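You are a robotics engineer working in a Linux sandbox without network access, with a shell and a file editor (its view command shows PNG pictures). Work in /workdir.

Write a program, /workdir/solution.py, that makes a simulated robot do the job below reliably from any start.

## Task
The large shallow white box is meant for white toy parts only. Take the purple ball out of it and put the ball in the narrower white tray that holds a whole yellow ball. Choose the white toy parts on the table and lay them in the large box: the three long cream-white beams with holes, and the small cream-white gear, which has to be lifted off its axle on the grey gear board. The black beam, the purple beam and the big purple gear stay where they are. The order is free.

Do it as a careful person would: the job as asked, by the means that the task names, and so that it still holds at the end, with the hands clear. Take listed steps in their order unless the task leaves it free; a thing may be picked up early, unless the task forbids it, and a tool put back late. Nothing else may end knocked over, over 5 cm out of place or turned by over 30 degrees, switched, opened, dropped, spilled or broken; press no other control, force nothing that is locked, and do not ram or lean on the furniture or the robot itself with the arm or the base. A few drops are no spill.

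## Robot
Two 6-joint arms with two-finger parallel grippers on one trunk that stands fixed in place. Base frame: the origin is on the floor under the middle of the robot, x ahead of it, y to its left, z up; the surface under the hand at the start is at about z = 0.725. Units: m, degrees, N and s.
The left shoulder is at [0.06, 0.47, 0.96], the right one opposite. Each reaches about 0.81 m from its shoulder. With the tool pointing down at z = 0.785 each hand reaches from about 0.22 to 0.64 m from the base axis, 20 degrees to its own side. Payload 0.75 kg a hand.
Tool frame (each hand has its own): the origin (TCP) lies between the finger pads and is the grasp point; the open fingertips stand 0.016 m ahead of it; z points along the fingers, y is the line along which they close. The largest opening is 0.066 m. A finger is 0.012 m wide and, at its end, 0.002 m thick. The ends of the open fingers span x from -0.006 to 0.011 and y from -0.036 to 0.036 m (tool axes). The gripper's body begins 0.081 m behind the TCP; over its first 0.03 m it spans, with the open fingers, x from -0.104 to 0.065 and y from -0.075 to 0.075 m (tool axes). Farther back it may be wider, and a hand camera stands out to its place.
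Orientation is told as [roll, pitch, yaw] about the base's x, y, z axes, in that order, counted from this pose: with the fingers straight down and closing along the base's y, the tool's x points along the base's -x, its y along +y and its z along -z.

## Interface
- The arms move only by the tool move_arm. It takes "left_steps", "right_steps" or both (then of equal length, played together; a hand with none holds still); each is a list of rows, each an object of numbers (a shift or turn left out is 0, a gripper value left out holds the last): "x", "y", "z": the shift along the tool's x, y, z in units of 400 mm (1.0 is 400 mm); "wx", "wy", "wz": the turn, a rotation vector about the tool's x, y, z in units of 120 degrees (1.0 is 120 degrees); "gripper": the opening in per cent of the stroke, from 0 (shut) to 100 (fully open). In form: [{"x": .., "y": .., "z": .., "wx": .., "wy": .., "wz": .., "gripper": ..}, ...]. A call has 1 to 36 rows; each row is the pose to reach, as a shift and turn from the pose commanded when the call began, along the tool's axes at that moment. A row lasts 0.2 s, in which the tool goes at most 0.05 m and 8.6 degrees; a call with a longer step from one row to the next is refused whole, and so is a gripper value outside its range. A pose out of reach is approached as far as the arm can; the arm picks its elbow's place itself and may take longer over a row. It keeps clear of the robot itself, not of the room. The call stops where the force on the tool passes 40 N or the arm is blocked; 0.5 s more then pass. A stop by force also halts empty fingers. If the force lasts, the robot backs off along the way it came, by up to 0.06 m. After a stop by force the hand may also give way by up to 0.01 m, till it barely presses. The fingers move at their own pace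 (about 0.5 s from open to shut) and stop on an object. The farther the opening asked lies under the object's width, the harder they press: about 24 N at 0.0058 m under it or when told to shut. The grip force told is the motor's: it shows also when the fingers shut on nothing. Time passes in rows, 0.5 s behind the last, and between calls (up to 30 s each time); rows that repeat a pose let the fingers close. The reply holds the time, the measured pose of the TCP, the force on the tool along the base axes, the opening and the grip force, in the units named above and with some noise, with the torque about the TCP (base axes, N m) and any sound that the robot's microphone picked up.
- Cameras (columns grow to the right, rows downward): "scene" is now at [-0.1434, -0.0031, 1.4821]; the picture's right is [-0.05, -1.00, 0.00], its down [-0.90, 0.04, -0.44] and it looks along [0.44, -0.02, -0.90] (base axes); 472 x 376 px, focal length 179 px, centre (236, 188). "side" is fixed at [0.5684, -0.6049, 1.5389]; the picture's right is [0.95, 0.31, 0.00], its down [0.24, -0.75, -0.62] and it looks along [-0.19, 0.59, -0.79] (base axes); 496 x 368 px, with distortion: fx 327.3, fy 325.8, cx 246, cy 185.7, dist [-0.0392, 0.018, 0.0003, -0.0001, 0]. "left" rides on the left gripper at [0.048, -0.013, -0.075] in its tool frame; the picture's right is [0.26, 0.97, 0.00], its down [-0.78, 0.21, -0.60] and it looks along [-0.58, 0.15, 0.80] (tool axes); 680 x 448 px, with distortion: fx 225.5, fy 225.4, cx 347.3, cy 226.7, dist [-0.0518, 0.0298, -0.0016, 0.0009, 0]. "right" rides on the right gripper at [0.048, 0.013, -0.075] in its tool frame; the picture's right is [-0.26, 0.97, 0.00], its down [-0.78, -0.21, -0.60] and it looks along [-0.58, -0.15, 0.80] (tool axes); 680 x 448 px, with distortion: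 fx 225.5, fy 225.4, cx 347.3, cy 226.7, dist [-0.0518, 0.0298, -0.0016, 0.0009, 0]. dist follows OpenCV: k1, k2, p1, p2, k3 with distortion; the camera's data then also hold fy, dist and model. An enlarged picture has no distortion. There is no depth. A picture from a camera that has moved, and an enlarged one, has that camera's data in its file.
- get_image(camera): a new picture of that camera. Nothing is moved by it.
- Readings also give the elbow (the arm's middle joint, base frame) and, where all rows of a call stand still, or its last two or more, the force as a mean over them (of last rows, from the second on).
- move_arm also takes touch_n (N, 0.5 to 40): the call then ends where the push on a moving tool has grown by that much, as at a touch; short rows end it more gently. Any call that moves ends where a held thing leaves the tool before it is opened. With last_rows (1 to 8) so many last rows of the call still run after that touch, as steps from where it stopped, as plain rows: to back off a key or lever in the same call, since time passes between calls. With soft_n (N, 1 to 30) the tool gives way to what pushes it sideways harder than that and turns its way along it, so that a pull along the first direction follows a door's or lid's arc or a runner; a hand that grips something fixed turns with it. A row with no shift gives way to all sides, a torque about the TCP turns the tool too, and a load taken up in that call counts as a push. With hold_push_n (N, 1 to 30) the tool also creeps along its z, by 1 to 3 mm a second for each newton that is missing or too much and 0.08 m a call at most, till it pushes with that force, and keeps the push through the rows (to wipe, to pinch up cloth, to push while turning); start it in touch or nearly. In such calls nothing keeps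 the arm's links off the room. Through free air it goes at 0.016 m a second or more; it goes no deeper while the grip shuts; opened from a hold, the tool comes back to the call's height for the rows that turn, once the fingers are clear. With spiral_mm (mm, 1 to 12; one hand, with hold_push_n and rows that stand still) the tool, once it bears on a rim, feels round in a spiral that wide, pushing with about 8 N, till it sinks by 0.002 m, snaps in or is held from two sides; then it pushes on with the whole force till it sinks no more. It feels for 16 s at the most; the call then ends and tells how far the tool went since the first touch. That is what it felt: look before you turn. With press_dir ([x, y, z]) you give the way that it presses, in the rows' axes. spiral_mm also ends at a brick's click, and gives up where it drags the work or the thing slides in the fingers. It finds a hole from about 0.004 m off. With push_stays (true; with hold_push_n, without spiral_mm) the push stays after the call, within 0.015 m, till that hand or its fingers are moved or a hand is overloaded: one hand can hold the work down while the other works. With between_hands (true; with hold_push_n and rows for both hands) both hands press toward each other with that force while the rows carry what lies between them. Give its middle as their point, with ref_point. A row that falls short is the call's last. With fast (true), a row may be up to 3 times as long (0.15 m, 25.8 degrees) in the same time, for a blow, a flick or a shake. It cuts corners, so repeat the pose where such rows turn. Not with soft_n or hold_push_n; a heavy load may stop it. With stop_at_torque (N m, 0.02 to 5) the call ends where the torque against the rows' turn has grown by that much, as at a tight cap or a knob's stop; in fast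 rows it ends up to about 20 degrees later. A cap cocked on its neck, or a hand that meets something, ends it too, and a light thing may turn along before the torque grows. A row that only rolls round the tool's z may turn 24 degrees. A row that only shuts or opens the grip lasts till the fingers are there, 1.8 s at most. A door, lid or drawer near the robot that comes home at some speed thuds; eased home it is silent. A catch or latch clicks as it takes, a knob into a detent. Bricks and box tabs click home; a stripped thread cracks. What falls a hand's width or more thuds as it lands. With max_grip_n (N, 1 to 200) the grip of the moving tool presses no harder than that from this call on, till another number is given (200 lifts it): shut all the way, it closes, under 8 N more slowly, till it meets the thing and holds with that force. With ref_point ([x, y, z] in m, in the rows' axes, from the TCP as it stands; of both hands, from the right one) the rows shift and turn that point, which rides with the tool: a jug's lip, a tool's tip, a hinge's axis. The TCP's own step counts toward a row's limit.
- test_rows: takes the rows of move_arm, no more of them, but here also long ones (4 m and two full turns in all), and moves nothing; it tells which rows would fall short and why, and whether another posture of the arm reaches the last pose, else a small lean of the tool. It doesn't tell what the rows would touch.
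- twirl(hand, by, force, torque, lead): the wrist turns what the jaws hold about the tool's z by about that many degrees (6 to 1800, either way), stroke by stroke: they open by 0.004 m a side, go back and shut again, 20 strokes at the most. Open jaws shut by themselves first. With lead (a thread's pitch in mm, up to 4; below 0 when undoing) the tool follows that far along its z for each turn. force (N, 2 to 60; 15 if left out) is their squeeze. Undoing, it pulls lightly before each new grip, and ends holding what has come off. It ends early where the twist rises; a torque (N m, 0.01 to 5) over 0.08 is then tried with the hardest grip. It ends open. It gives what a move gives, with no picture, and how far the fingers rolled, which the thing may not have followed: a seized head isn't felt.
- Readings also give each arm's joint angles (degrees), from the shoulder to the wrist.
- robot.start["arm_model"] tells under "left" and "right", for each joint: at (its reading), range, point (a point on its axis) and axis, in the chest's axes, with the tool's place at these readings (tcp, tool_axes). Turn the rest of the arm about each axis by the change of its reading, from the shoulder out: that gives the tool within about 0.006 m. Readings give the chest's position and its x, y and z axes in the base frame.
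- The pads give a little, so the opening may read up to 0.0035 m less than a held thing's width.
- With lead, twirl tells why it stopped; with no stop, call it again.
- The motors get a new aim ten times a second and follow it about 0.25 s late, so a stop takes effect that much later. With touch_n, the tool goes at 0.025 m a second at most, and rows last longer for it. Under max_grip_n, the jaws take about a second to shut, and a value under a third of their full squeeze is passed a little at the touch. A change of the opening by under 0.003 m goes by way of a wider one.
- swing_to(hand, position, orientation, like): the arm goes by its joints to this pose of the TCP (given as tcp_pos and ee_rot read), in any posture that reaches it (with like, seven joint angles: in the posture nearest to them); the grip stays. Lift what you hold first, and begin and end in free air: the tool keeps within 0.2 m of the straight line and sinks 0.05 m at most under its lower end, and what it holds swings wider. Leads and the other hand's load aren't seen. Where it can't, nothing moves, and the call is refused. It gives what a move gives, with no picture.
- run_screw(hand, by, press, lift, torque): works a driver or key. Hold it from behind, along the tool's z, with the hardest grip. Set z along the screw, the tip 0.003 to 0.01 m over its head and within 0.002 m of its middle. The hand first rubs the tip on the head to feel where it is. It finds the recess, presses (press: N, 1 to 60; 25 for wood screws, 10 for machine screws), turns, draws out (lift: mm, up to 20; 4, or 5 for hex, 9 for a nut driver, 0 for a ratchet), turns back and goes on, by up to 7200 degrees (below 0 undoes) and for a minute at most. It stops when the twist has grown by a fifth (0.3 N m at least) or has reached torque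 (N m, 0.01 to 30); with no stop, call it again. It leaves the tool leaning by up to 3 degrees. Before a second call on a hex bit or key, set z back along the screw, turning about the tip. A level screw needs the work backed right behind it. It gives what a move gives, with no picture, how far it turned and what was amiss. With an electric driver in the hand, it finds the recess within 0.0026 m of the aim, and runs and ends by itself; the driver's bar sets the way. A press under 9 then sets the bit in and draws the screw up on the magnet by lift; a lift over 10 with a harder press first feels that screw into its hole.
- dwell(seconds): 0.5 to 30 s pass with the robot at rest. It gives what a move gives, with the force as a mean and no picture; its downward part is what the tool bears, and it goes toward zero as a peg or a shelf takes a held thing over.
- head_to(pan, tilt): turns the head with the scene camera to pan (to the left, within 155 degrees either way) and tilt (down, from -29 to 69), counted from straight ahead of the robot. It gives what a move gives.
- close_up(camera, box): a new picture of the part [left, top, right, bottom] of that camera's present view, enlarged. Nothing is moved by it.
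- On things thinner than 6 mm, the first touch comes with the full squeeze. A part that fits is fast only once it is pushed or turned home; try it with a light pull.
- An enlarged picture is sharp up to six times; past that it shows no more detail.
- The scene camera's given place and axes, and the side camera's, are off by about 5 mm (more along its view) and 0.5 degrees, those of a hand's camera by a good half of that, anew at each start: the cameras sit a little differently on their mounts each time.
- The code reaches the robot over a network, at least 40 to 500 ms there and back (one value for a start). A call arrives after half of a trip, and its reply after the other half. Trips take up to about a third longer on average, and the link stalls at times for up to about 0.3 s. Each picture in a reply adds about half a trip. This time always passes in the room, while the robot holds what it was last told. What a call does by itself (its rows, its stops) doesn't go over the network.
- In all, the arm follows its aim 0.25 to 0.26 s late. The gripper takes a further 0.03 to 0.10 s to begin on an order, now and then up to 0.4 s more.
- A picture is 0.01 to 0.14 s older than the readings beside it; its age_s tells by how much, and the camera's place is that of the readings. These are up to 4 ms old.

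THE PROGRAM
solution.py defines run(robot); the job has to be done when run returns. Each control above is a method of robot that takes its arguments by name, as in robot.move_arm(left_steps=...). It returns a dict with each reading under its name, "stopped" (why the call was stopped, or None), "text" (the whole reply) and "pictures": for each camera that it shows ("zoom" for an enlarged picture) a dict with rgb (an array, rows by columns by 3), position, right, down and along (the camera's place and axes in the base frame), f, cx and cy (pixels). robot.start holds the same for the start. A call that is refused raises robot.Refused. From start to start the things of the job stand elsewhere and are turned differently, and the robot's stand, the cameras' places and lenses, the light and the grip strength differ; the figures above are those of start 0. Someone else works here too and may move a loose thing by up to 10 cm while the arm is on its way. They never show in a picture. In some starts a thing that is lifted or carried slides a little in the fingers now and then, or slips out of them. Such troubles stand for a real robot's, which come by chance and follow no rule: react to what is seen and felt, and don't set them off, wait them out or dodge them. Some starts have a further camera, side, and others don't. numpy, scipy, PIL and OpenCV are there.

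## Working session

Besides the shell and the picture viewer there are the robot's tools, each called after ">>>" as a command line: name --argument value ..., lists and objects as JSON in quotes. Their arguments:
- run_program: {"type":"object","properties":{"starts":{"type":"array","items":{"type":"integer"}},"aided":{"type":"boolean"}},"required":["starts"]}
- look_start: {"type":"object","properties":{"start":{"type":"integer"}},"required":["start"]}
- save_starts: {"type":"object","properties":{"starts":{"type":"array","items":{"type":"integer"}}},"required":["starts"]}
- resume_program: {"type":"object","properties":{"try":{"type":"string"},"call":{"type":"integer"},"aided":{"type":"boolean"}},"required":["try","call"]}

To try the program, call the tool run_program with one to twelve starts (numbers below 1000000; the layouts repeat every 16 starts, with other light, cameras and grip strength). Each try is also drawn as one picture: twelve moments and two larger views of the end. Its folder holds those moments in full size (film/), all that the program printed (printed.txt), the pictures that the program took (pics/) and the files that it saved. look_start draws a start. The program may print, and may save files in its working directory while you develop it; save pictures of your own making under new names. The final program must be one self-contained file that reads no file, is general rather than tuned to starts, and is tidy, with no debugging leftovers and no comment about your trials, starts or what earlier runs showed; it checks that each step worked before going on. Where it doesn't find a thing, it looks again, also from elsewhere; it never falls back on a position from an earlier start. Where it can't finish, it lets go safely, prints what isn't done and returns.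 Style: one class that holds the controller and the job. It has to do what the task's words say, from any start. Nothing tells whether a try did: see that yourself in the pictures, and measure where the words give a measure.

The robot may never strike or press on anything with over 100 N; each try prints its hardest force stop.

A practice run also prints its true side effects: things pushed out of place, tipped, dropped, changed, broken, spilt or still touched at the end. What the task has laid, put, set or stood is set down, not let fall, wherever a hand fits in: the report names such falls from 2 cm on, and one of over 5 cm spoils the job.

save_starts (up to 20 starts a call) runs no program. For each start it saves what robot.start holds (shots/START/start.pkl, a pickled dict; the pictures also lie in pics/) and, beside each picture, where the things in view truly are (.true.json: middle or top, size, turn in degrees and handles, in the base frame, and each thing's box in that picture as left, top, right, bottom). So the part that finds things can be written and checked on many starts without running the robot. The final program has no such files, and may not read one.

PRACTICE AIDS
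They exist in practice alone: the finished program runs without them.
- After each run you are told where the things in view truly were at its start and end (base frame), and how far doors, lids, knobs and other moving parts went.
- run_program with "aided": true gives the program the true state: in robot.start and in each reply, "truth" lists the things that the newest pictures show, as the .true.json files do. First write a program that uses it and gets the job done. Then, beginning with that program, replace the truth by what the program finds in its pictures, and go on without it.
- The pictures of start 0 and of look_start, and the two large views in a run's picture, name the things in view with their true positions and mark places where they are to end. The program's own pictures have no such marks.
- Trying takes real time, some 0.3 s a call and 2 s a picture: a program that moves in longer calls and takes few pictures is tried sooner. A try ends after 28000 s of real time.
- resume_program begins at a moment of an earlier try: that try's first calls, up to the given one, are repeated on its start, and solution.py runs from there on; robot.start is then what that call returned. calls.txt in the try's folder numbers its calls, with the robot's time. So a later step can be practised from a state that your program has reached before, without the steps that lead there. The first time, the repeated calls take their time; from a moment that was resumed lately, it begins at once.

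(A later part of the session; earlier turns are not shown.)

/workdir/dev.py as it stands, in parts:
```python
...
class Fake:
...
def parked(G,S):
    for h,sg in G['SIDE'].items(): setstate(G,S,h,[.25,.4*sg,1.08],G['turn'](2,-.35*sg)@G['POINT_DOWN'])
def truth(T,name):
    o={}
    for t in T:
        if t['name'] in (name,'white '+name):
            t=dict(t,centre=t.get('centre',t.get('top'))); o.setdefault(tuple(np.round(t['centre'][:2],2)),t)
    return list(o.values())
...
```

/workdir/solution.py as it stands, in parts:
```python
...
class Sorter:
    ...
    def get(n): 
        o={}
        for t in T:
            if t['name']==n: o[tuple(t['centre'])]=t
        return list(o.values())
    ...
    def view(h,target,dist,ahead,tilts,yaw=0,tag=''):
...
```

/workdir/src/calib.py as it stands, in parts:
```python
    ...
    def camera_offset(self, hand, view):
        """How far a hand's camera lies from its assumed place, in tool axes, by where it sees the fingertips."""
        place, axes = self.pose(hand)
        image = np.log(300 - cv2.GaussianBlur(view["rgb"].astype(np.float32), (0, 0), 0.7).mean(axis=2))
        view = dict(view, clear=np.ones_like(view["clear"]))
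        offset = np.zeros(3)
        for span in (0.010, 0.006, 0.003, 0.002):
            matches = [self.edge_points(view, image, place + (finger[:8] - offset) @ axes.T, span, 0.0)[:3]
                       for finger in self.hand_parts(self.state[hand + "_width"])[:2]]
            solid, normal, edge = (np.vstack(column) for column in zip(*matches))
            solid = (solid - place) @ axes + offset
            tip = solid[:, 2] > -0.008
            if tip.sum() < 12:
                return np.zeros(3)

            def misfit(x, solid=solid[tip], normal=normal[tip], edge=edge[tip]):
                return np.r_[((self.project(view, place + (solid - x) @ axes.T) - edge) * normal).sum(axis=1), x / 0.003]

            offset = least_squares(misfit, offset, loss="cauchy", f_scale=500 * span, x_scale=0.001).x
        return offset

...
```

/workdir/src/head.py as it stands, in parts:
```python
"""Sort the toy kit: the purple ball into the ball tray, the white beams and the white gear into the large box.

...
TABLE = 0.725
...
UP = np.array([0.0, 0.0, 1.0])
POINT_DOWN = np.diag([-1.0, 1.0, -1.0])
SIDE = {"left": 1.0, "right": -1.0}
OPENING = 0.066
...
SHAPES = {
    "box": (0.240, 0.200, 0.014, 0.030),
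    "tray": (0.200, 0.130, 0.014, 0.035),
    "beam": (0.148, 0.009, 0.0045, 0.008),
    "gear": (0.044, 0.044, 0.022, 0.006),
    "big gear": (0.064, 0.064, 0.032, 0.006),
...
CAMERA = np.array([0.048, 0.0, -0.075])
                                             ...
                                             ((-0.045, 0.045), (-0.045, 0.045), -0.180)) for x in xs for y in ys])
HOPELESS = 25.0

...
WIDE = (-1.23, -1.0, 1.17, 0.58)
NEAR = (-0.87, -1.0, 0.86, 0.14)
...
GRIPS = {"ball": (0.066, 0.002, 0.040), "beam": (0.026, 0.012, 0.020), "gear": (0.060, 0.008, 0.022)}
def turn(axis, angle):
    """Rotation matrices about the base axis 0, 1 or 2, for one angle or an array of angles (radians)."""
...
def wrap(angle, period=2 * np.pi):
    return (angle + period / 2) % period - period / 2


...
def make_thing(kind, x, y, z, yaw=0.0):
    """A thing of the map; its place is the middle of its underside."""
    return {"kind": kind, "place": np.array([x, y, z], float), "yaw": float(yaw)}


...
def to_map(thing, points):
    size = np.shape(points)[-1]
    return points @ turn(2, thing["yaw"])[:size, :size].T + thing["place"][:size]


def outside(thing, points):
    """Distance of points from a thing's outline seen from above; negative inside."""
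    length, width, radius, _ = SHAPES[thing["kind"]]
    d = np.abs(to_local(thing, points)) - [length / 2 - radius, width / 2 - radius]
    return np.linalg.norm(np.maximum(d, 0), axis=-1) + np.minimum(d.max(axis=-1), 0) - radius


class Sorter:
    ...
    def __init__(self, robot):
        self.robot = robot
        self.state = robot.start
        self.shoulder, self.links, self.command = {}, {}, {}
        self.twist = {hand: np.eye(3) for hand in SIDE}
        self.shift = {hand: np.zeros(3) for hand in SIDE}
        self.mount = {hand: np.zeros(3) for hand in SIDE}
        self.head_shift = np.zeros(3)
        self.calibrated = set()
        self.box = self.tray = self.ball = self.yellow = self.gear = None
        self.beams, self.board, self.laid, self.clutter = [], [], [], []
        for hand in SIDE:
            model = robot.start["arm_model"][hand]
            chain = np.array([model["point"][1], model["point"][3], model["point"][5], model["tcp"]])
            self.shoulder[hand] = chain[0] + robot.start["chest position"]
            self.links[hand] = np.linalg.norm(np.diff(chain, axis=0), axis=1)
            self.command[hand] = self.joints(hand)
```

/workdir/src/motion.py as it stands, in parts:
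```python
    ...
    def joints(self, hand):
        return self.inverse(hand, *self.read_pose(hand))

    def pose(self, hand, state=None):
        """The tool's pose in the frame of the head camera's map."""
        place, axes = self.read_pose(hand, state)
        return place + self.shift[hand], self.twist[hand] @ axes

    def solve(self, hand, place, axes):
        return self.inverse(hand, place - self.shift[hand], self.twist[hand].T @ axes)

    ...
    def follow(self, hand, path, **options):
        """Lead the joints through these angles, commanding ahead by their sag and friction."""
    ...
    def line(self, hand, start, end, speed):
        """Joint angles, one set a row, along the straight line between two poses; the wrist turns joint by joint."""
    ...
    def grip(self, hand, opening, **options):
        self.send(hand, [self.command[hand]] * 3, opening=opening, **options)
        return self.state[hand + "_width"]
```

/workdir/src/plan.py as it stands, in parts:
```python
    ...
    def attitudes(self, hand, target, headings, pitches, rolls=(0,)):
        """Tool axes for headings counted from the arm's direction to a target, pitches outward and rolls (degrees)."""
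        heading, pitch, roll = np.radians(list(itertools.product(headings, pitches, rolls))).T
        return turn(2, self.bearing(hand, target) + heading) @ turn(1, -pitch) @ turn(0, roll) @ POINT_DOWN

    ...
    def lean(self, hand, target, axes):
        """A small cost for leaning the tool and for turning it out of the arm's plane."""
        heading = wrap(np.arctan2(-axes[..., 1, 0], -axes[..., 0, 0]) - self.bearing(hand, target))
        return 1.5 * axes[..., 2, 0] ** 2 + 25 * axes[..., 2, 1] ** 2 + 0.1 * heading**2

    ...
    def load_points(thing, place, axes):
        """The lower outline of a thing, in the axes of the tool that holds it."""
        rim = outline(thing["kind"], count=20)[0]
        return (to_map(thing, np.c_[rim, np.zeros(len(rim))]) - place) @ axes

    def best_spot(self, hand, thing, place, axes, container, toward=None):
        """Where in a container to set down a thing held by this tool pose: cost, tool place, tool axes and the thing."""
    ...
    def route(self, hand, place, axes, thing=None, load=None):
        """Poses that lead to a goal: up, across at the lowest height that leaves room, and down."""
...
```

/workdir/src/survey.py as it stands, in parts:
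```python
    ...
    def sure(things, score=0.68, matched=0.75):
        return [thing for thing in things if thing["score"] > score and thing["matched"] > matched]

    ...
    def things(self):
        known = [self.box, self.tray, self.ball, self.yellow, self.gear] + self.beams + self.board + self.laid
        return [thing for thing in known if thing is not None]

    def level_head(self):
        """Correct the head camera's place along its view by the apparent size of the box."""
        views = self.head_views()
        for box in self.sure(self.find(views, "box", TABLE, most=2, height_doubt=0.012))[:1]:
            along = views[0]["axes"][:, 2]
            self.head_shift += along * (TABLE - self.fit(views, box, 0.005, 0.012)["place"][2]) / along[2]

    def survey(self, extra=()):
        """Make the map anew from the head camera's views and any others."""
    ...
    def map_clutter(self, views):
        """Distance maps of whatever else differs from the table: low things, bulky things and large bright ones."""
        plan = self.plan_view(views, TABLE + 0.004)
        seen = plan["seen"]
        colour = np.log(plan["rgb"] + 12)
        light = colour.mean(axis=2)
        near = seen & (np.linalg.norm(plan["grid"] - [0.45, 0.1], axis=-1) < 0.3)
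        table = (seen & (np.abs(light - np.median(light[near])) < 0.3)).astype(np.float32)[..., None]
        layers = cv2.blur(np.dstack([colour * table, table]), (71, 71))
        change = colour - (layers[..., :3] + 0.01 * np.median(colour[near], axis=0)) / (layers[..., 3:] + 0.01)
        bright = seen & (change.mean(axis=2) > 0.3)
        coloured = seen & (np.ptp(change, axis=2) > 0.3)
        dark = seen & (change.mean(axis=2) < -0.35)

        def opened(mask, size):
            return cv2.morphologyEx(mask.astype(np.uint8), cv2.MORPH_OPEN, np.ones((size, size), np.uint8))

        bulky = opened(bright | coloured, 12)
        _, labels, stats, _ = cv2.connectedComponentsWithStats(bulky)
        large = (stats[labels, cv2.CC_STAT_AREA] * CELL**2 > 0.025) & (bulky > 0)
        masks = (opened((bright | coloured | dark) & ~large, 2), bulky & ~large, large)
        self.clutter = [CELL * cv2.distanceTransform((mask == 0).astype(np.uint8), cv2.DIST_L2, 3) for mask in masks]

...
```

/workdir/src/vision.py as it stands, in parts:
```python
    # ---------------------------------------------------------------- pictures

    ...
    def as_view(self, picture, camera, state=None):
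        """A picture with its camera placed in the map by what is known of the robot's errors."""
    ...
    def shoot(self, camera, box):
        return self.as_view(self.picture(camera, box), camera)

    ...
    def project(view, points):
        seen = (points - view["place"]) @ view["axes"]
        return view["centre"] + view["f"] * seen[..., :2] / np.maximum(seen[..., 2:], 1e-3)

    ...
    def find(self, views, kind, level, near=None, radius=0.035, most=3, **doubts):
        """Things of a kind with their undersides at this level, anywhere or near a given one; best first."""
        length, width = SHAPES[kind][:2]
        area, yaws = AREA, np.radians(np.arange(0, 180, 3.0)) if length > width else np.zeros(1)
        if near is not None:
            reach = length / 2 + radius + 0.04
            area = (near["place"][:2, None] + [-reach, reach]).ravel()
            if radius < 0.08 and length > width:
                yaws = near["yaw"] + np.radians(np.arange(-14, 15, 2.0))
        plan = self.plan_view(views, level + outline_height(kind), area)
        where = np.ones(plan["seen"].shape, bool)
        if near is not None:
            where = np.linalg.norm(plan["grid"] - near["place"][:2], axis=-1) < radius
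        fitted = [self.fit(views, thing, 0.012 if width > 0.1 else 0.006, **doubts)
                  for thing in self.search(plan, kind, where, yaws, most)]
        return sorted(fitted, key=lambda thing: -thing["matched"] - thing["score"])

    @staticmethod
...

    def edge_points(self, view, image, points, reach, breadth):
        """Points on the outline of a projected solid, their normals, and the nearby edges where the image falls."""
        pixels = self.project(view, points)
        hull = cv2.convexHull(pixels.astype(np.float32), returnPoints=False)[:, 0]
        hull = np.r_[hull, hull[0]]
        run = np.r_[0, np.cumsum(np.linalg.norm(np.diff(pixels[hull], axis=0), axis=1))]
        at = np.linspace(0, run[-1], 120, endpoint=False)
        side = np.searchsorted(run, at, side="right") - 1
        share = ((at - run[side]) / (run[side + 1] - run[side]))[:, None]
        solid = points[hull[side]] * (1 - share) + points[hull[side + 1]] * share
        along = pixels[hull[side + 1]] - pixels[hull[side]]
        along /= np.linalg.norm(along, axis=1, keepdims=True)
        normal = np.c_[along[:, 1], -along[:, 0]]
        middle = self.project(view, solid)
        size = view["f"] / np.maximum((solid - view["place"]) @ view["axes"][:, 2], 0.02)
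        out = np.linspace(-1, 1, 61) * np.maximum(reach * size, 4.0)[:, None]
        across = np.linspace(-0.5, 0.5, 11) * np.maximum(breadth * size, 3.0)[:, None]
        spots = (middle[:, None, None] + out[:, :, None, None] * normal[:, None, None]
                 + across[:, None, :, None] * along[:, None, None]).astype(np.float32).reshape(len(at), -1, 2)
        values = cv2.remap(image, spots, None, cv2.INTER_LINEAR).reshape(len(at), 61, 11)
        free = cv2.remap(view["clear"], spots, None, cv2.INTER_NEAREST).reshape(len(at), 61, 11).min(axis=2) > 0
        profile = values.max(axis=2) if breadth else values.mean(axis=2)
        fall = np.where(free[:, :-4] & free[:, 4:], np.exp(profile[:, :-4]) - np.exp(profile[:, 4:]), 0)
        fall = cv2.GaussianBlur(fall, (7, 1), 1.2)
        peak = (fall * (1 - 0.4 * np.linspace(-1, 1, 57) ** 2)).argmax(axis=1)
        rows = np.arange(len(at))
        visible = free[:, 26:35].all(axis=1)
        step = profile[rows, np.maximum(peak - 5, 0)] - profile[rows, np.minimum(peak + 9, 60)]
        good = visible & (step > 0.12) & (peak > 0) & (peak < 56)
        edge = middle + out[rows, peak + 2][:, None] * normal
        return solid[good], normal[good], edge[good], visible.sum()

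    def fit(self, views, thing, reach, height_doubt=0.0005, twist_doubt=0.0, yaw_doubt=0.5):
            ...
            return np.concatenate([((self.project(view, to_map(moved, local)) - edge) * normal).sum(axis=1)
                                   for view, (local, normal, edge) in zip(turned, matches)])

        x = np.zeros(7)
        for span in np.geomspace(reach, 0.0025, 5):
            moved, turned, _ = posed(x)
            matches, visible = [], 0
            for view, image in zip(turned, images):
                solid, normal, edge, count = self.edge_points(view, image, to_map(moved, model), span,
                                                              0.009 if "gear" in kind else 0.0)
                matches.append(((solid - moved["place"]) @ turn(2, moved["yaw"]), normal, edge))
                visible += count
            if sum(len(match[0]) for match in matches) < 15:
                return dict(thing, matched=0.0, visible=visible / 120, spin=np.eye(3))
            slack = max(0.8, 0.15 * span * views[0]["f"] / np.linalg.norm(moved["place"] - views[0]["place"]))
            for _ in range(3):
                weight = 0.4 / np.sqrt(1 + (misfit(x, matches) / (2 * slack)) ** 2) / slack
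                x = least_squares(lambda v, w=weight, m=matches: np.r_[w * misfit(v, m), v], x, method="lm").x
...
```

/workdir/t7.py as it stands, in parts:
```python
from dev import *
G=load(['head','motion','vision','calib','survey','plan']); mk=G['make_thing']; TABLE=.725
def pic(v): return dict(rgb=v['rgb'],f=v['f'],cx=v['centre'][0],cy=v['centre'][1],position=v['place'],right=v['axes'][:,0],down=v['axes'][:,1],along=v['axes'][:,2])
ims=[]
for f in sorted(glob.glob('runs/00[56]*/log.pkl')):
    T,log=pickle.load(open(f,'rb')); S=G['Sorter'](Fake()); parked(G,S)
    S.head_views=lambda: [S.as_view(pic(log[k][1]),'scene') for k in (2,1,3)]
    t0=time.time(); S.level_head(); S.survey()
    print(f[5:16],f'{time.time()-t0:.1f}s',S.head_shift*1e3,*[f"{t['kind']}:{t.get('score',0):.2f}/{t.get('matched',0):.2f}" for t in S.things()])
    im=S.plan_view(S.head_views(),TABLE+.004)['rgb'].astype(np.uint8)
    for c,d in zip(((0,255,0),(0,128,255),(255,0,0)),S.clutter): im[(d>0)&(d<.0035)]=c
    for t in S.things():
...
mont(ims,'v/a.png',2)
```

View /workdir/v/a.png

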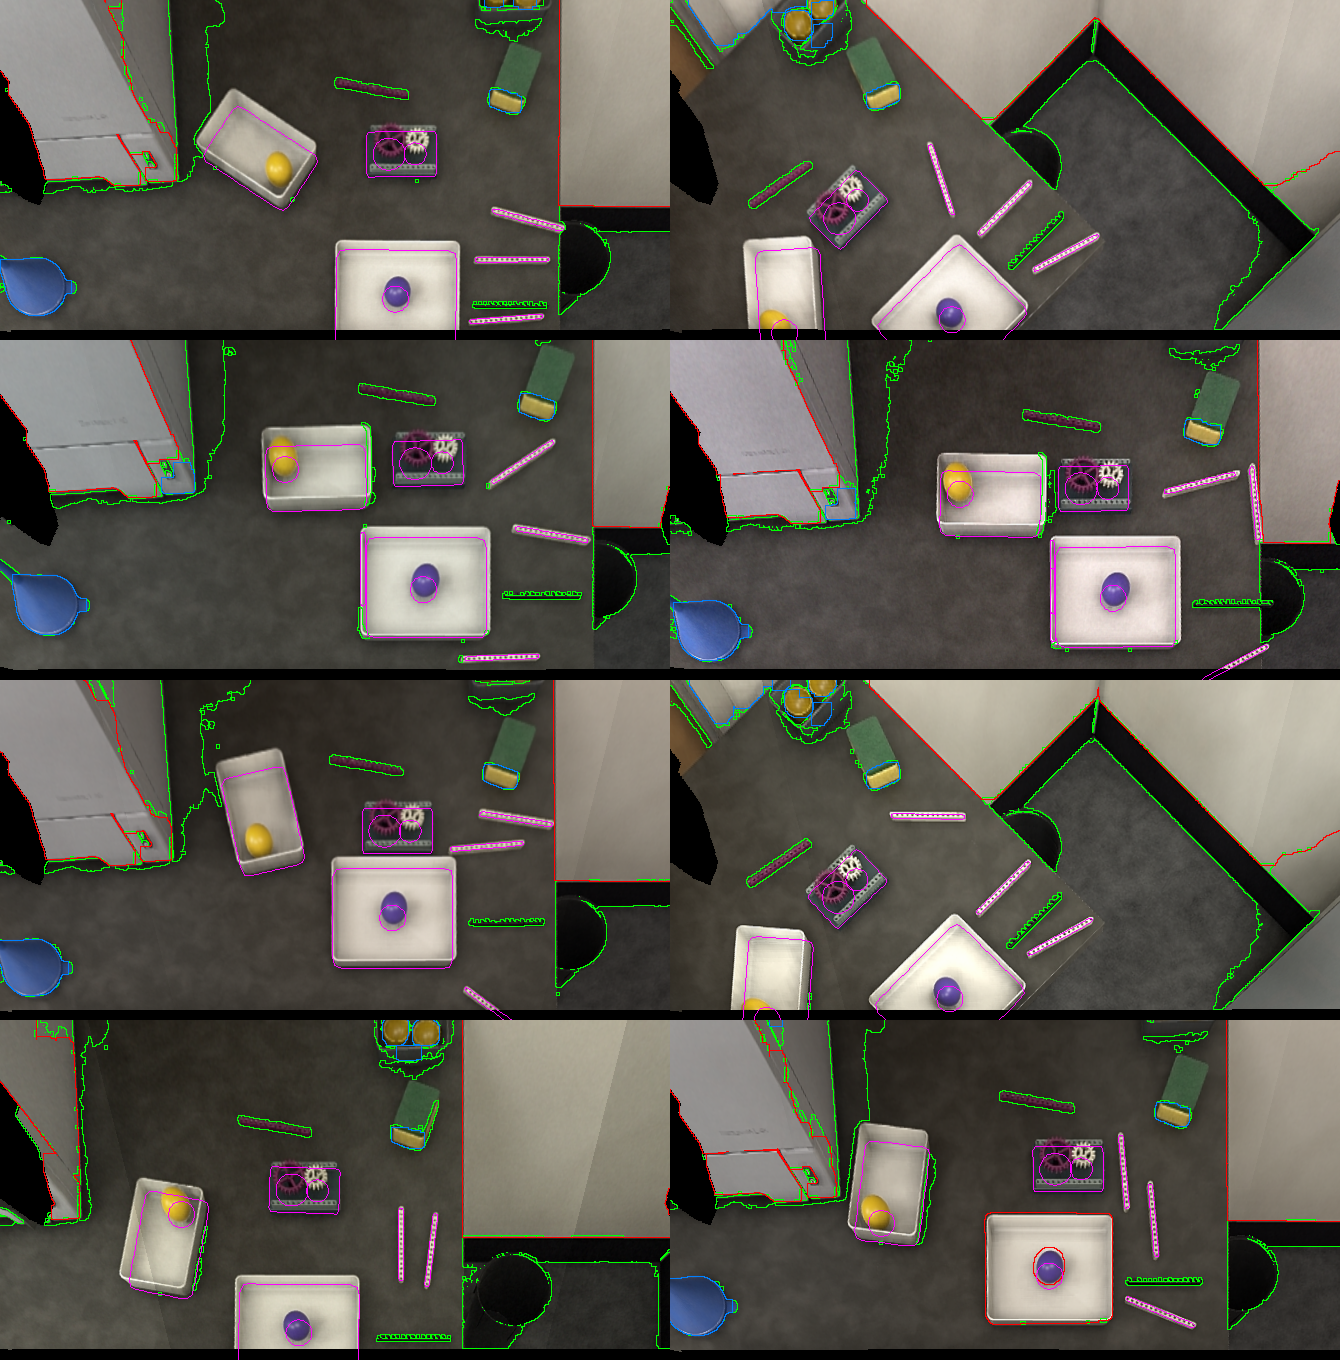

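```bash
cd /workdir && python3 - <<'E'
s=open('src/vision.py').read()
s=s.replace('def edge_points(self, view, image, points, reach, breadth):','def edge_points(self, view, image, points, reach, kind):')
s=s.replace('''        middle = self.project(view, solid)
''','''        middle = self.project(view, solid)
        breadth = 0.009 if "gear" in kind else 0.0
''')
s=s.replace('''        fall = np.where(free[:, :-4] & free[:, 4:], np.exp(profile[:, :-4]) - np.exp(profile[:, 4:]), 0)
''','''        linear = profile if "ball" in kind or kind == "big gear" else np.exp(profile)
        fall = np.where(free[:, :-4] & free[:, 4:], linear[:, :-4] - linear[:, 4:], 0)
''')
s=s.replace('''        visible = free[:, 26:35].all(axis=1)
''','''        visible = free[:, 26:35].all(axis=1)
        if kind in ("box", "tray"):
            visible &= solid[:, 2] > points[:, 2].max() - 0.001
''')
s=s.replace('''self.edge_points(view, image, to_map(moved, model), span,
                                                              0.009 if "gear" in kind else 0.0)''','''self.edge_points(view, image, to_map(moved, model), span, kind)''')
open('src/vision.py','w').write(s)
s=open('src/calib.py').read()
s=s.replace('span, 0.0)[:3]','span, "finger")[:3]')
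open('src/calib.py','w').write(s)
s=open('src/survey.py').read()
s=s.replace('''        light = colour.mean(axis=2)
        near = seen & (np.linalg.norm(plan["grid"] - [0.45, 0.1], axis=-1) < 0.3)
        table = (seen & (np.abs(light - np.median(light[near])) < 0.3)).astype(np.float32)[..., None]
        layers = cv2.blur(np.dstack([colour * table, table]), (71, 71))
        change = colour - (layers[..., :3] + 0.01 * np.median(colour[near], axis=0)) / (layers[..., 3:] + 0.01)
''','''        change = colour - np.median(colour[seen & (np.linalg.norm(plan["grid"] - [0.45, 0.1], axis=-1) < 0.3)], axis=0)
        table = seen & (np.abs(change.mean(axis=2)) < 0.35) & (np.ptp(change, axis=2) < 0.15)
        layers = cv2.blur(np.dstack([change * table[..., None], table]), (61, 61))
        change -= layers[..., :3] / (layers[..., 3:] + 0.01)
''').replace("np.ptp(change, axis=2) > 0.3","np.ptp(change, axis=2) > 0.25")
open('src/survey.py','w').write(s)
s=open('t7.py').read()
s=s.replace("    im=S.plan_view","""    e=lambda n,t: ((t['place'][:2]-min([np.array(k['centre'][:2]) for k in truth(T,n)],key=lambda c:np.linalg.norm(c-t['place'][:2])))*1e3).round()
    print('     ',e('empty parts tray',S.box),e('ball tray',S.tray),e('empty parts tray',S.ball),e('small gear',S.gear),*[e('long kit beam',b) for b in S.beams])
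    im=S.plan_view""")
open('t7.py','w').write(s)
E
python3 t7.py
```

```text
005_start16 5.0s [ 1.3  0.  -1.8] box:0.85/1.00 tray:1.00/1.00 ball:0.99/1.00 yellow ball:1.00/1.00 gear:0.98/0.99 beam:1.00/1.00 beam:0.99/1.00 beam:0.99/0.90 board:0.00/0.00 big gear:0.96/0.94
      [-1. -3.] [-0. -6.] [-0. -3.] [ 1. -6.] [-0. -5.] [-1. -5.] [-2. -5.]
005_start20 5.0s [ 2.  -0.  -2.9] box:0.80/1.00 tray:0.88/1.00 ball:0.99/1.00 yellow ball:0.84/1.00 gear:0.95/0.95 beam:1.00/1.00 beam:0.99/1.00 beam:0.99/1.00 board:0.00/0.00 big gear:0.95/0.94
      [ 4. -3.] [ 3. -3.] [ 5. -3.] [ 6. -1.] [ 7. -0.] [ 8. -2.] [8. 0.]
006_start17 4.5s [ 0.  0. -0.] box:1.00/1.00 tray:0.98/1.00 ball:0.98/1.00 yellow ball:0.99/1.00 gear:0.97/0.98 beam:1.00/1.00 beam:0.99/1.00 beam:0.98/0.88 board:0.00/0.00 big gear:0.95/0.94
      [-0. -2.] [-1. -2.] [ 1. -2.] [ 2. -3.] [ 2. -3.] [ 4. -4.] [ 1. -3.]
006_start19 4.2s [-0.1 -0.   0.1] box:1.00/1.00 tray:0.99/1.00 ball:0.99/1.00 yellow ball:0.99/0.94 gear:0.98/0.97 beam:0.99/1.00 beam:0.90/1.00 beam:0.88/1.00 beam:0.71/1.00 board:0.00/0.00 big gear:0.96/0.87
      [-1.  6.] [-1.  6.] [2. 5.] [2. 6.] [3. 7.] [1. 7.] [3. 4.] [-10.  29.]
006_start21 4.2s [ 1.3  0.  -1.9] box:1.00/1.00 tray:0.99/1.00 ball:0.99/1.00 yellow ball:1.00/0.92 gear:0.98/1.00 beam:0.98/1.00 beam:0.97/0.91 beam:0.74/1.00 board:0.00/0.00 big gear:0.95/0.94
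      [4. 4.] [4. 4.] [6. 4.] [6. 4.] [9. 3.] [7. 4.] [8. 3.]
006_start24 4.4s [ 3.  -0.  -4.4] box:0.79/1.00 tray:0.86/1.00 ball:0.99/1.00 yellow ball:0.77/1.00 gear:0.98/0.98 beam:0.99/1.00 beam:0.99/1.00 beam:0.95/0.89 board:0.00/0.00 big gear:0.96/0.87
      [4. 0.] [ 5. -0.] [5. 0.] [6. 0.] [ 6. -1.] [ 5. -0.] [ 6. -0.]
006_start27 4.0s [-11.6  -0.   16.6] box:0.81/1.00 tray:0.99/1.00 ball:0.99/1.00 yellow ball:1.00/1.00 gear:0.97/0.99 beam:1.00/1.00 beam:0.99/1.00 board:0.00/0.00 big gear:0.95/0.95
      [-31.  -9.] [-33. -12.] [-28.  -9.] [-33. -11.] [-30. -10.] [-30. -10.]
006_start29 3.9s [ 6.8  0.  -9.7] box:1.00/1.00 tray:0.99/1.00 ball:0.99/1.00 yellow ball:1.00/1.00 gear:0.98/0.98 beam:0.99/1.00 beam:0.99/1.00 beam:0.99/0.95 board:0.00/0.00 big gear:0.95/0.84
      [5. 3.] [8. 5.] [6. 3.] [9. 3.] [9. 3.] [7. 2.] [7. 2.]
```

```bash
cd /workdir && python3 - <<'E'
s=open('src/vision.py').read()
s=s.replace('''        return sorted(fitted, key=lambda thing: -thing["matched"] - thing["score"])
''','''        found = []
        for thing in sorted(fitted, key=lambda thing: -thing["matched"] - thing["score"]):
            if all(outside(other, thing["place"]) > 0.002 for other in found):
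                found.append(thing)
        return found
''')
open('src/vision.py','w').write(s)
s=open('src/head.py').read()
s=s.replace('HOPELESS = 25.0','AWKWARD, HOPELESS = 5.0, 30.0')
s=s.replace('''        self.calibrated = set()
''','''        self.calibrated = set()
        self.relays = 0
''')
open('src/head.py','w').write(s)
E
cat > src/job.py <<'E'

    # ---------------------------------------------------------------- steps of the job

    @staticmethod
    def require(condition, trouble):
        if not condition:
            raise RuntimeError(trouble)

    def holds(self, hand, kind):
        return SHAPES[kind][1] - 0.0065 < self.state[hand + "_width"] < SHAPES[kind][1] + 0.004

    def travel(self, hand, place, axes, thing=None, load=None):
        """Bring the tool to a pose over whatever is in the way."""
        for goal, goal_axes in self.route(hand, place, axes, thing, load) + [(place, axes)]:
            now, now_axes = self.pose(hand)
            if np.linalg.norm(goal - now) > 0.003 or np.abs(goal_axes - now_axes).max() > 0.03:
                stopped = self.go(hand, goal, goal_axes, speed=0.18 if load is None else 0.12, within=0.008)
                self.require(load is None or self.holds(hand, thing["kind"]), "it slipped out of the fingers")
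                self.require(not stopped, f"the arm was stopped on its way: {stopped}")

    def park(self, hand):
        """Raise the hand beside the head camera's view."""
        place, axes = self.pose(hand)
        goal = np.array([0.25, 0.40 * SIDE[hand], 1.08]) + self.shift[hand]
        if np.linalg.norm(goal - place) > 0.03:
            if place[2] < 0.86:
                self.go(hand, np.r_[place[:2], 0.87], axes, within=0.02)
            self.travel(hand, goal, self.twist[hand] @ turn(2, -0.35 * SIDE[hand]) @ POINT_DOWN)

    def touch_down(self, hand, place, axes):
        """Lower the tool until it bears on what should lie at this pose; returns how far above the pose it stands."""
        for push in (4, 6, 9):
            self.follow(hand, self.line(hand, self.pose(hand), (place - 0.008 * UP, axes), 0.025), touch_n=push)
            above = self.pose(hand)[0][2] - place[2]
            if above < 0.005:
                break
        return above

    def take(self, hand, thing, place, axes):
        """Aim at a thing with the hand's camera, from afar and from close by, and grip it."""
        kind = thing["kind"]
        opening, _, hover = GRIPS[kind]
        doubt = 0.001 if kind == "beam" else 0.006

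        def aim(seen):
            change = turn(2, wrap(seen["yaw"] - thing["yaw"], np.pi))
            moved = seen["place"] + change @ (place - thing["place"]), change @ axes
            thing.update(place=seen["place"], yaw=thing["yaw"] + wrap(seen["yaw"] - thing["yaw"], np.pi))
            return moved

        self.grip(hand, OPENING)
        self.travel(hand, place + axes @ [0.02 if kind == "beam" else 0.0, 0, -0.08], axes)
        found = self.sure(self.find([self.shoot(hand, NEAR)], kind, thing["place"][2], thing, height_doubt=doubt), 0.65, 0.6)
        self.require(found, f"the {kind} is not where the map has it")
        place, axes = aim(min(found, key=lambda seen: np.linalg.norm(seen["place"] - thing["place"])))
        self.grip(hand, opening)
        self.require(not self.go(hand, place + hover * UP, axes, speed=0.1, within=0.003), "the hand met something")
        seen = self.fit([self.shoot(hand, NEAR)], thing, 0.007, doubt, yaw_doubt=0.03)
        self.require(seen["matched"] > 0.5, f"the {kind} does not lie between the fingers")
        place, axes = aim(seen)
        self.go(hand, place + 0.8 * hover * UP, axes, speed=0.05, within=0.002)
        if kind == "beam":
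            self.touch_down(hand, place, axes)
        else:
            self.go(hand, place, axes, speed=0.04, within=0.003)
        self.require(self.pose(hand)[0][2] - place[2] < 0.012, "the fingers stood on something")
        self.grip(hand, 0.0)
        self.require(self.holds(hand, kind), f"the fingers did not get the {kind}")
        return place, axes

    def put(self, hand, thing, place, axes, container, toward=None):
        """Carry a thing that was gripped at this tool pose into a container, set it down and draw back."""
        kind = thing["kind"]
        load = self.load_points(thing, place, axes)
        if thing.get("seated"):
            self.board.append(make_thing("axle", *thing["place"][:2], TABLE))
        stopped = self.go(hand, self.pose(hand)[0] + 0.025 * UP, axes, speed=0.03)
        self.require(self.holds(hand, kind) and not stopped, f"the {kind} did not come up")
        for _ in range(4):
            _, goal, goal_axes, rest = self.best_spot(hand, thing, place, axes, container, toward)
            self.travel(hand, goal + (SHAPES[container["kind"]][3] + 0.012) * UP, goal_axes, thing, load)
            container, before = self.refresh(container), container
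            if container is before:
                break
        self.go(hand, goal + 0.015 * UP, goal_axes, speed=0.05, within=0.004)
        self.touch_down(hand, goal, goal_axes)
        self.require(self.holds(hand, kind), "it slipped out of the fingers")
        self.grip(hand, min(OPENING, SHAPES[kind][1] + 0.012))
        self.go(hand, goal + 0.04 * UP, goal_axes, speed=0.06, within=0.01)
        self.go(hand, goal + 0.02 * UP + goal_axes @ [0.02 if kind == "beam" else 0.0, 0, -0.09], goal_axes, within=0.01)
        self.grip(hand, OPENING)
        self.check_laid(hand, rest)

    def check_laid(self, hand, rest):
        self.shoot(hand, NEAR)
        if rest["kind"] != "ball":
            self.laid.append(rest)

    def transfer(self, thing, container):
        """Bring one thing into its container; a ball that no one arm can bring over is first set nearer in the box."""
        cost, hand, place, axes = self.best_grasp(thing, container)
        toward = None
        if thing["kind"] == "ball" and cost > AWKWARD and self.relays < 2:
            last = min(SIDE, key=lambda side: np.linalg.norm(container["place"] - self.shoulder[side]))
            relay = self.best_grasp(thing, self.box, [side for side in SIDE if side != last], self.shoulder[last])
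            if relay[0] < cost:
                (cost, hand, place, axes), container, toward = relay, self.box, self.shoulder[last]
        self.require(hand, f"no arm can bring the {thing['kind']} there")
        if hand not in self.calibrated:
            self.calibrate(hand)
            _, hand, place, axes = self.best_grasp(thing, container, [hand], toward)
            self.require(hand, f"no arm can bring the {thing['kind']} there")
        place, axes = self.take(hand, thing, place, axes)
        self.relays += toward is not None
        self.put(hand, thing, place, axes, container, toward)

    def scout(self):
        """Views of the table from both hands' cameras, for what the head camera cannot see."""
        views = []
        for hand, places in SCOUTING.items():
            if hand not in self.calibrated and self.box:
                self.calibrate(hand)
            self.grip(hand, OPENING)
            for x, y in places:
                target = np.array([x, y, TABLE])
                axes = self.attitudes(hand, target, np.arange(-90, 91, 15), np.arange(-25, 41, 5))
                stands = target - axes @ (0.33 * turn(1, -np.radians(12)) @ UP + CAMERA)
                cost = self.cost(hand, stands, axes, OPENING) + 30 * np.maximum(0.30 - (stands + axes @ CAMERA)[:, 0], 0)
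                k = np.argmin(cost + self.lean(hand, target, axes))
                self.travel(hand, stands[k], axes[k])
                views.append(self.shoot(hand, WIDE))
            self.park(hand)
        return views

    def open_tasks(self):
        """What is still to be done, as its name, the thing (None if it is not in sight) and its container."""
        tasks = []
        if not (self.ball and self.tray and outside(self.tray, self.ball["place"]) < -0.015):
            tasks.append(("the purple ball into the ball tray", self.ball, self.tray))
        kinds = [thing["kind"] for thing in self.laid]
        missing = max(0, 3 - kinds.count("beam") - len(self.beams))
        tasks += [("a white beam into the large box", beam, self.box) for beam in self.beams + [None] * missing]
        if self.gear or "gear" not in kinds:
            tasks.append(("the white gear into the large box", self.gear, self.box))
        return tasks

    def work(self):
        for hand in SIDE:
            self.park(hand)
        self.state = self.robot.head_to(pan=0, tilt=55)
        self.level_head()
        for _ in range(14):
            try:
                for hand in SIDE:
                    self.park(hand)
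                self.survey()
                tasks = self.open_tasks()
                if tasks and not all(tasks[0][1:]):
                    self.survey(self.scout())
                    tasks = self.open_tasks()
                ready = [task for task in tasks if all(task[1:])]
                if not ready:
                    break
                self.transfer(*ready[0][1:])
            except (RuntimeError, self.robot.Refused) as trouble:
                print("Trying again:", trouble)
                for hand in SIDE:
                    if self.state[hand + "_width"] < OPENING - 0.005:
                        self.grip(hand, min(OPENING, self.state[hand + "_width"] + 0.015))
        for name, _, _ in self.open_tasks():
            print("Not done:", name)
E
python3 - <<'E'
s=open('/workdir/src/head.py').read()
s=s.replace('''AWKWARD, HOPELESS''','''SCOUTING = {"right": ((0.24, -0.33), (0.24, -0.05), (0.55, -0.25)), "left": ((0.24, 0.48), (0.24, 0.20), (0.50, 0.15))}
AWKWARD, HOPELESS''')
open('/workdir/src/head.py','w').write(s)
E
cat > src/tail_dev.py <<'E'


class Dev(Sorter):
    def __init__(s, robot):
        s.log=[]; s.lines=[]; s.T=[]
        super().__init__(robot)
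    def say(s,*a):
        s.lines.append(f"{s.state['time']:6.1f} "+' '.join(str(x) for x in a))
    def picture(s,camera,box):
        lens = s.robot.start["pictures"][camera]
        edges = np.tile([lens["cx"], lens["cy"]], 2) + lens["f"] * np.array(box)
        edges = np.clip(edges, 0, np.tile(lens["rgb"].shape[1::-1], 2)).round().astype(int)
        r=s.robot.close_up(camera=camera, box=edges.tolist())
        s.T=r.get('truth',[])
        s.log.append(dict(camera=camera,pic=r["pictures"]["zoom"],truth=s.T,state={k:v for k,v in s.state.items() if k not in('pictures','truth')},
            cal=(dict(s.twist),{h:v.copy() for h,v in s.shift.items()},{h:v.copy() for h,v in s.mount.items()},s.head_shift.copy()),laid=list(s.laid),box=s.box,tray=s.tray,tag=getattr(s,'tag','')))
        return r["pictures"]["zoom"]
    def send(s,hand,commands,opening=None,**o):
        r=super().send(hand,commands,opening,**o)
        if r or opening is not None: s.say('  send',hand[0],'open' if opening is not None else '',opening,'w',s.state[hand+'_width'],'p',np.round(s.pose(hand)[0],4),'F',s.state[hand+'_wrist_force'],(r or '')[:150])
        if 'sound' in s.state['text'] or 'hear' in s.state['text']: s.say('  SOUND',[l for l in s.state['text'].split('\n') if 'sound' in l or 'hear' in l])
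        return r
    def go(s,hand,place,axes,**o):
        r=super().go(hand,place,axes,**o)
        s.say('  go',hand[0],np.round(place,3),'err',np.round((s.pose(hand)[0]-place)*1e3,1),'q',np.degrees(s.joints(hand)).round().astype(int),'w',s.state[hand+'_width'],'F',s.state[hand+'_wrist_force'])
        return r
    def touch_down(s,hand,place,axes):
        r=super().touch_down(hand,place,axes); s.say('  touch above',round(r*1e3,1),'err',np.round((s.pose(hand)[0]-place)*1e3,1),s.state[hand+'_wrist_force']); return r
    def fit(s,views,thing,*a,**k):
        r=super().fit(views,thing,*a,**k)
        if len(views)<3: s.say('  fit',r['kind'],np.round(r['place'],4),'d',np.round((r['place']-thing['place'])*1e3,1),round(np.degrees(r['yaw']-thing['yaw']),1),'s',round(r.get('score',0),2),'m',round(r['matched'],2),'v',round(r['visible'],2),'pic',len(s.log)-1)
        return r
    def survey(s,extra=()):
        s.tag='survey'; super().survey(extra)
        s.say('SURVEY pic',len(s.log)-3,*[f"{t['kind']}({t['place'][0]:.3f},{t['place'][1]:.3f},{np.degrees(t['yaw']):.0f}|{t.get('score',0):.2f},{t.get('matched',0):.2f})" for t in s.things() if t['kind'] not in('board','axle')])
    def calibrate(s,hand):
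        s.tag='cal'; super().calibrate(hand)
        s.say('CAL',hand,'twist',Rotation.from_matrix(s.twist[hand]).as_rotvec(degrees=True).round(1),'shift',(s.shift[hand]*1e3).round(1),'mount',(s.mount[hand]*1e3).round(1))
    def best_grasp(s,thing,container,*a):
        r=super().best_grasp(thing,container,*a)
        s.say('PLAN',thing['kind'],container['kind'],round(r[0],2),r[1],*( [np.round(r[2]-thing['place'],3),'pitch',round(np.degrees(np.arcsin(-r[3][2,0]))),'roll',round(np.degrees(np.arcsin(r[3][2,1]))),'head',round(np.degrees(np.arctan2(-r[3][1,0],-r[3][0,0])))] if r[1] else []))
        return r
    def take(s,*a):
        s.tag='take'; return super().take(*a)
    def put(s,*a):
        s.tag='put'; s.say('PUT'); return super().put(*a)
    def check_laid(s,hand,rest):
        s.tag='laid'; s.say('LAID',rest['kind'],np.round(rest['place'],3),round(np.degrees(rest['yaw'])),'pic',len(s.log)); return super().check_laid(hand,rest)
    def refresh(s,c):
        r=super().refresh(c)
        if r is not c: s.say('MOVED',c['kind'],np.round((r['place']-c['place'])*1e3),round(np.degrees(r['yaw']-c['yaw']),1))
        return r
    def require(s,c,t):
        if not c: s.say('TROUBLE',t,'pic',len(s.log)-1)
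        super().require(c,t)


def run(robot):
    import pickle,traceback
    np.set_printoptions(suppress=True,linewidth=200)
    s=Dev(robot)
    try: s.work()
    except Exception: print(traceback.format_exc()[-700:])
    open('trace.txt','w').write('\n'.join(s.lines)+'\n')
    pickle.dump(s.log,open('log.pkl','wb'))
E
cat > build.sh <<'E'
#!/bin/sh
cd /workdir/src && cat head.py motion.py vision.py calib.py survey.py plan.py job.py tail_${1:-dev}.py > ../solution.py && cd .. && python3 -c "import solution" && wc -l solution.py
E
chmod +x build.sh && ./build.sh
cat > t8.py <<'E'
from dev import *
G=load(['head','motion','vision','calib','survey','plan','job']); mk=G['make_thing']; TABLE=.725
def pic(v): return dict(rgb=v['rgb'],f=v['f'],cx=v['centre'][0],cy=v['centre'][1],position=v['place'],right=v['axes'][:,0],down=v['axes'][:,1],along=v['axes'][:,2])
def desc(S,h,p,R): return f"p{np.degrees(np.arcsin(-R[2,0])):.0f} r{np.degrees(np.arcsin(R[2,1])):.0f} q{np.degrees(S.solve(h,p,R))[2:].round().astype(int)}"
for f in sorted(glob.glob('runs/00[56]*/log.pkl')):
    T,log=pickle.load(open(f,'rb')); S=G['Sorter'](Fake()); parked(G,S)
    S.head_views=lambda: [S.as_view(pic(log[k][1]),'scene') for k in (2,1,3)]
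    S.survey(); print(f)
    for th,c in [(S.ball,S.tray)]+[(b,S.box) for b in S.beams]+[(S.gear,S.box)]:
        t0=time.time(); cost,h,p,R=S.best_grasp(th,c); t1=time.time()-t0
        if not h: print('  none',th['kind']); S.ball=None; continue
        c2,g,GR,rest=S.best_spot(h,th,p,R,c)
        print(f"  {th['kind']} {t1:.1f}s {h[0]} {cost-c2:.1f}+{c2:.1f}",desc(S,h,p,R),'->',desc(S,h,g,GR),(G['to_local'](c,rest['place'])*1e3).round(),round(np.degrees(G['wrap'](rest['yaw']-c['yaw']))))
        if th is S.ball: S.ball=None
        else: S.laid.append(rest); S.beams=[b for b in S.beams if b is not th]
E
python3 t8.py
```

```text
1077 solution.py
runs/005_start16/log.pkl
  ball 0.2s l 0.1+0.2 p13 r0 q[50  0 51  0] -> p17 r-0 q[ 54   9  46 -29] [37. -0.] -56
  beam 0.6s r 3.8+0.8 p15 r7 q[ 127   42   25 -103] -> p15 r7 q[ 75  22  45 -57] [ -0. -58.] 0
  beam 0.6s r 0.1+0.5 p-0 r0 q[107   0  33 -63] -> p-0 r0 q[ 77   0  49 -33] [  0. -22.] 0
  beam 0.5s r 0.6+0.7 p-20 r0 q[ 77 -17  62 -38] -> p-20 r0 q[ 53  -8  79 -21] [ 8. 15.] 0
  gear 0.3s r 3.5+2.2 p28 r0 q[ 47  20  41 -42] -> p28 r-0 q[  76   39   46 -104] [75. 55.] -89
runs/005_start20/log.pkl
  ball 0.1s l 0.1+0.0 p-14 r0 q[ 94  -9  54 -25] -> p-10 r0 q[122   0  37   0] [18.  0.] -4
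  beam 0.3s l 0.1+0.3 p5 r0 q[ 49   4  60 -53] -> p5 r0 q[106   1  29  -5] [-17. -58.] -180
  beam 1.6s r 0.6+1.7 p25 r0 q[  72   33   50 -102] -> p25 r0 q[ 48  29  57 -87] [-25.  58.] 0
  beam 0.6s l 0.6+1.4 p5 r0 q[44  0 61 -1] -> p5 r0 q[109   2  27 -12] [-17. -22.] 0
  gear 0.5s l 2.1+1.4 p1 r0 q[83  0 48  0] -> p1 r0 q[89 -1 41 51] [-56.  18.] -135
runs/006_start17/log.pkl
  ball 0.2s l 1.9+3.6 p37 r0 q[43  0 27  0] -> p35 r-0 q[ 44  30  36 -51] [ 0. 20.] -91
  beam 0.7s r 0.6+0.7 p-0 r7 q[118   8  32 -59] -> p-0 r7 q[ 53   5  67 -53] [ -8. -58.] 0
  beam 0.8s r 1.2+0.9 p20 r7 q[ 46 -22  55  90] -> p20 r7 q[ 95  36  35 -79] [ 8. 58.] -180
  beam 0.4s r 0.4+0.7 p-15 r0 q[ 72 -15  59 -51] -> p-15 r0 q[ 52 -10  73 -37] [ -8. -22.] 0
  gear 0.3s r 4.8+4.3 p34 r0 q[ 43  30  41 -55] -> p34 r0 q[  68   44   52 -109] [75. 18.] -90
runs/006_start19/log.pkl
  ball 0.2s l 5.8+1.8 p43 r0 q[39  0 22  0] -> p44 r-0 q[ 56  56  27 -78] [-18.   0.] -89
  beam 0.5s r 0.8+0.4 p-5 r0 q[ 44  -5  66 -86] -> p-5 r0 q[ 70  -5  56 -47] [ -8. -58.] 0
  beam 0.4s r 1.5+0.4 p-0 r0 q[67  0 54 -1] -> p-0 r0 q[ 97   0  38 -41] [-8. 58.] 0
  beam 0.4s r 0.8+0.8 p-25 r0 q[131  40  35  22] -> p-25 r0 q[ 54 -16  79 -34] [  0. -22.] -180
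  gear 0.3s r 3.4+1.5 p19 r0 q[ 43  13  52 -40] -> p19 r-0 q[ 98 -34  30  88] [-0. 18.] -90
runs/006_start21/log.pkl
  ball 0.2s l 0.4+2.5 p31 r0 q[52 -6 30 11] -> p26 r-0 q[ 38 -18  47  41] [37. -0.] -13
  beam 0.2s r 0.2+0.4 p-0 r0 q[ 49   0  63 -72] -> p-0 r0 q[ 69   0  53 -38] [-8. 58.] 0
  beam 1.0s r 2.1+0.5 p15 r0 q[ 46  16  60 -80] -> p15 r0 q[ 57  15  50 -61] [ -8. -58.] 0
  beam 0.4s r 1.3+1.3 p-20 r0 q[104  -2  52  -3] -> p-20 r0 q[ 86  29  33 107] [-17.  22.] -180
  gear 0.3s r 3.6+1.9 p31 r0 q[ 46  24  39 -45] -> p31 r0 q[ 67 -36  29  61] [ 56. -18.] -90
runs/006_start24/log.pkl
  ball 0.1s l 0.1+0.0 p-14 r0 q[ 93  -5  55 -14] -> p-10 r0 q[125   0  35  -1] [18.  0.] 4
  beam 0.4s l 0.1+0.6 p15 r0 q[54  0 45  1] -> p15 r0 q[ 86 -22  45 103] [-79.  -0.] -90
  beam 1.5s l 0.3+0.9 p15 r0 q[48 -1 48  4] -> p15 r0 q[ 96 -24  40 107] [-43.  -0.] -90
  beam 1.6s l 2.4+2.5 p-25 r-13 q[ 54 -30  41 -88] -> p-25 r-13 q[120 -71  28 -19] [14.  0.] -90
  gear 0.7s l 3.1+1.6 p-20 r0 q[59  0 79  0] -> p-20 r0 q[103  -7  52 -11] [ 56. -37.] -135
runs/006_start27/log.pkl
  ball 0.2s l 0.0+0.0 p-5 r0 q[ 90  -2  49 -13] -> p-1 r0 q[102   0  39   0] [18.  0.] -169
  beam 1.3s r 0.2+0.7 p-0 r0 q[49  0 63 45] -> p-0 r0 q[50  0 63 68] [-79.  -0.] -90
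  beam 1.5s r 1.1+1.0 p25 r0 q[ 87 -40  34  90] -> p25 r0 q[ 51  16  39 -34] [ 17. -15.] -180
  gear 0.4s l 3.2+1.5 p22 r0 q[ 47 -12  45  30] -> p22 r-0 q[ 95  39  29 -86] [-19. -55.] -89
runs/006_start29/log.pkl
  ball 0.3s l 0.1+0.2 p16 r0 q[50  0 48  0] -> p8 r-0 q[ 53   4  55 -27] [-37.   0.] -173
  beam 0.4s r 0.2+0.4 p15 r0 q[47 -8 50 29] -> p15 r0 q[ 57  14  49 -55] [ -8. -58.] 0
  beam 0.5s r 0.0+0.3 p-0 r0 q[72  0 52 22] -> p-0 r0 q[ 69   0  53 -32] [-8. 58.] 0
  beam 0.6s r 0.0+0.5 p-0 r0 q[114   0  29 -28] -> p-0 r0 q[ 51   0  63 -39] [ -8. -22.] 0
  gear 0.3s r 4.5+2.9 p28 r0 q[ 41  19  44 -40] -> p28 r0 q[ 70 -33  30  61] [56. 18.] -90
```

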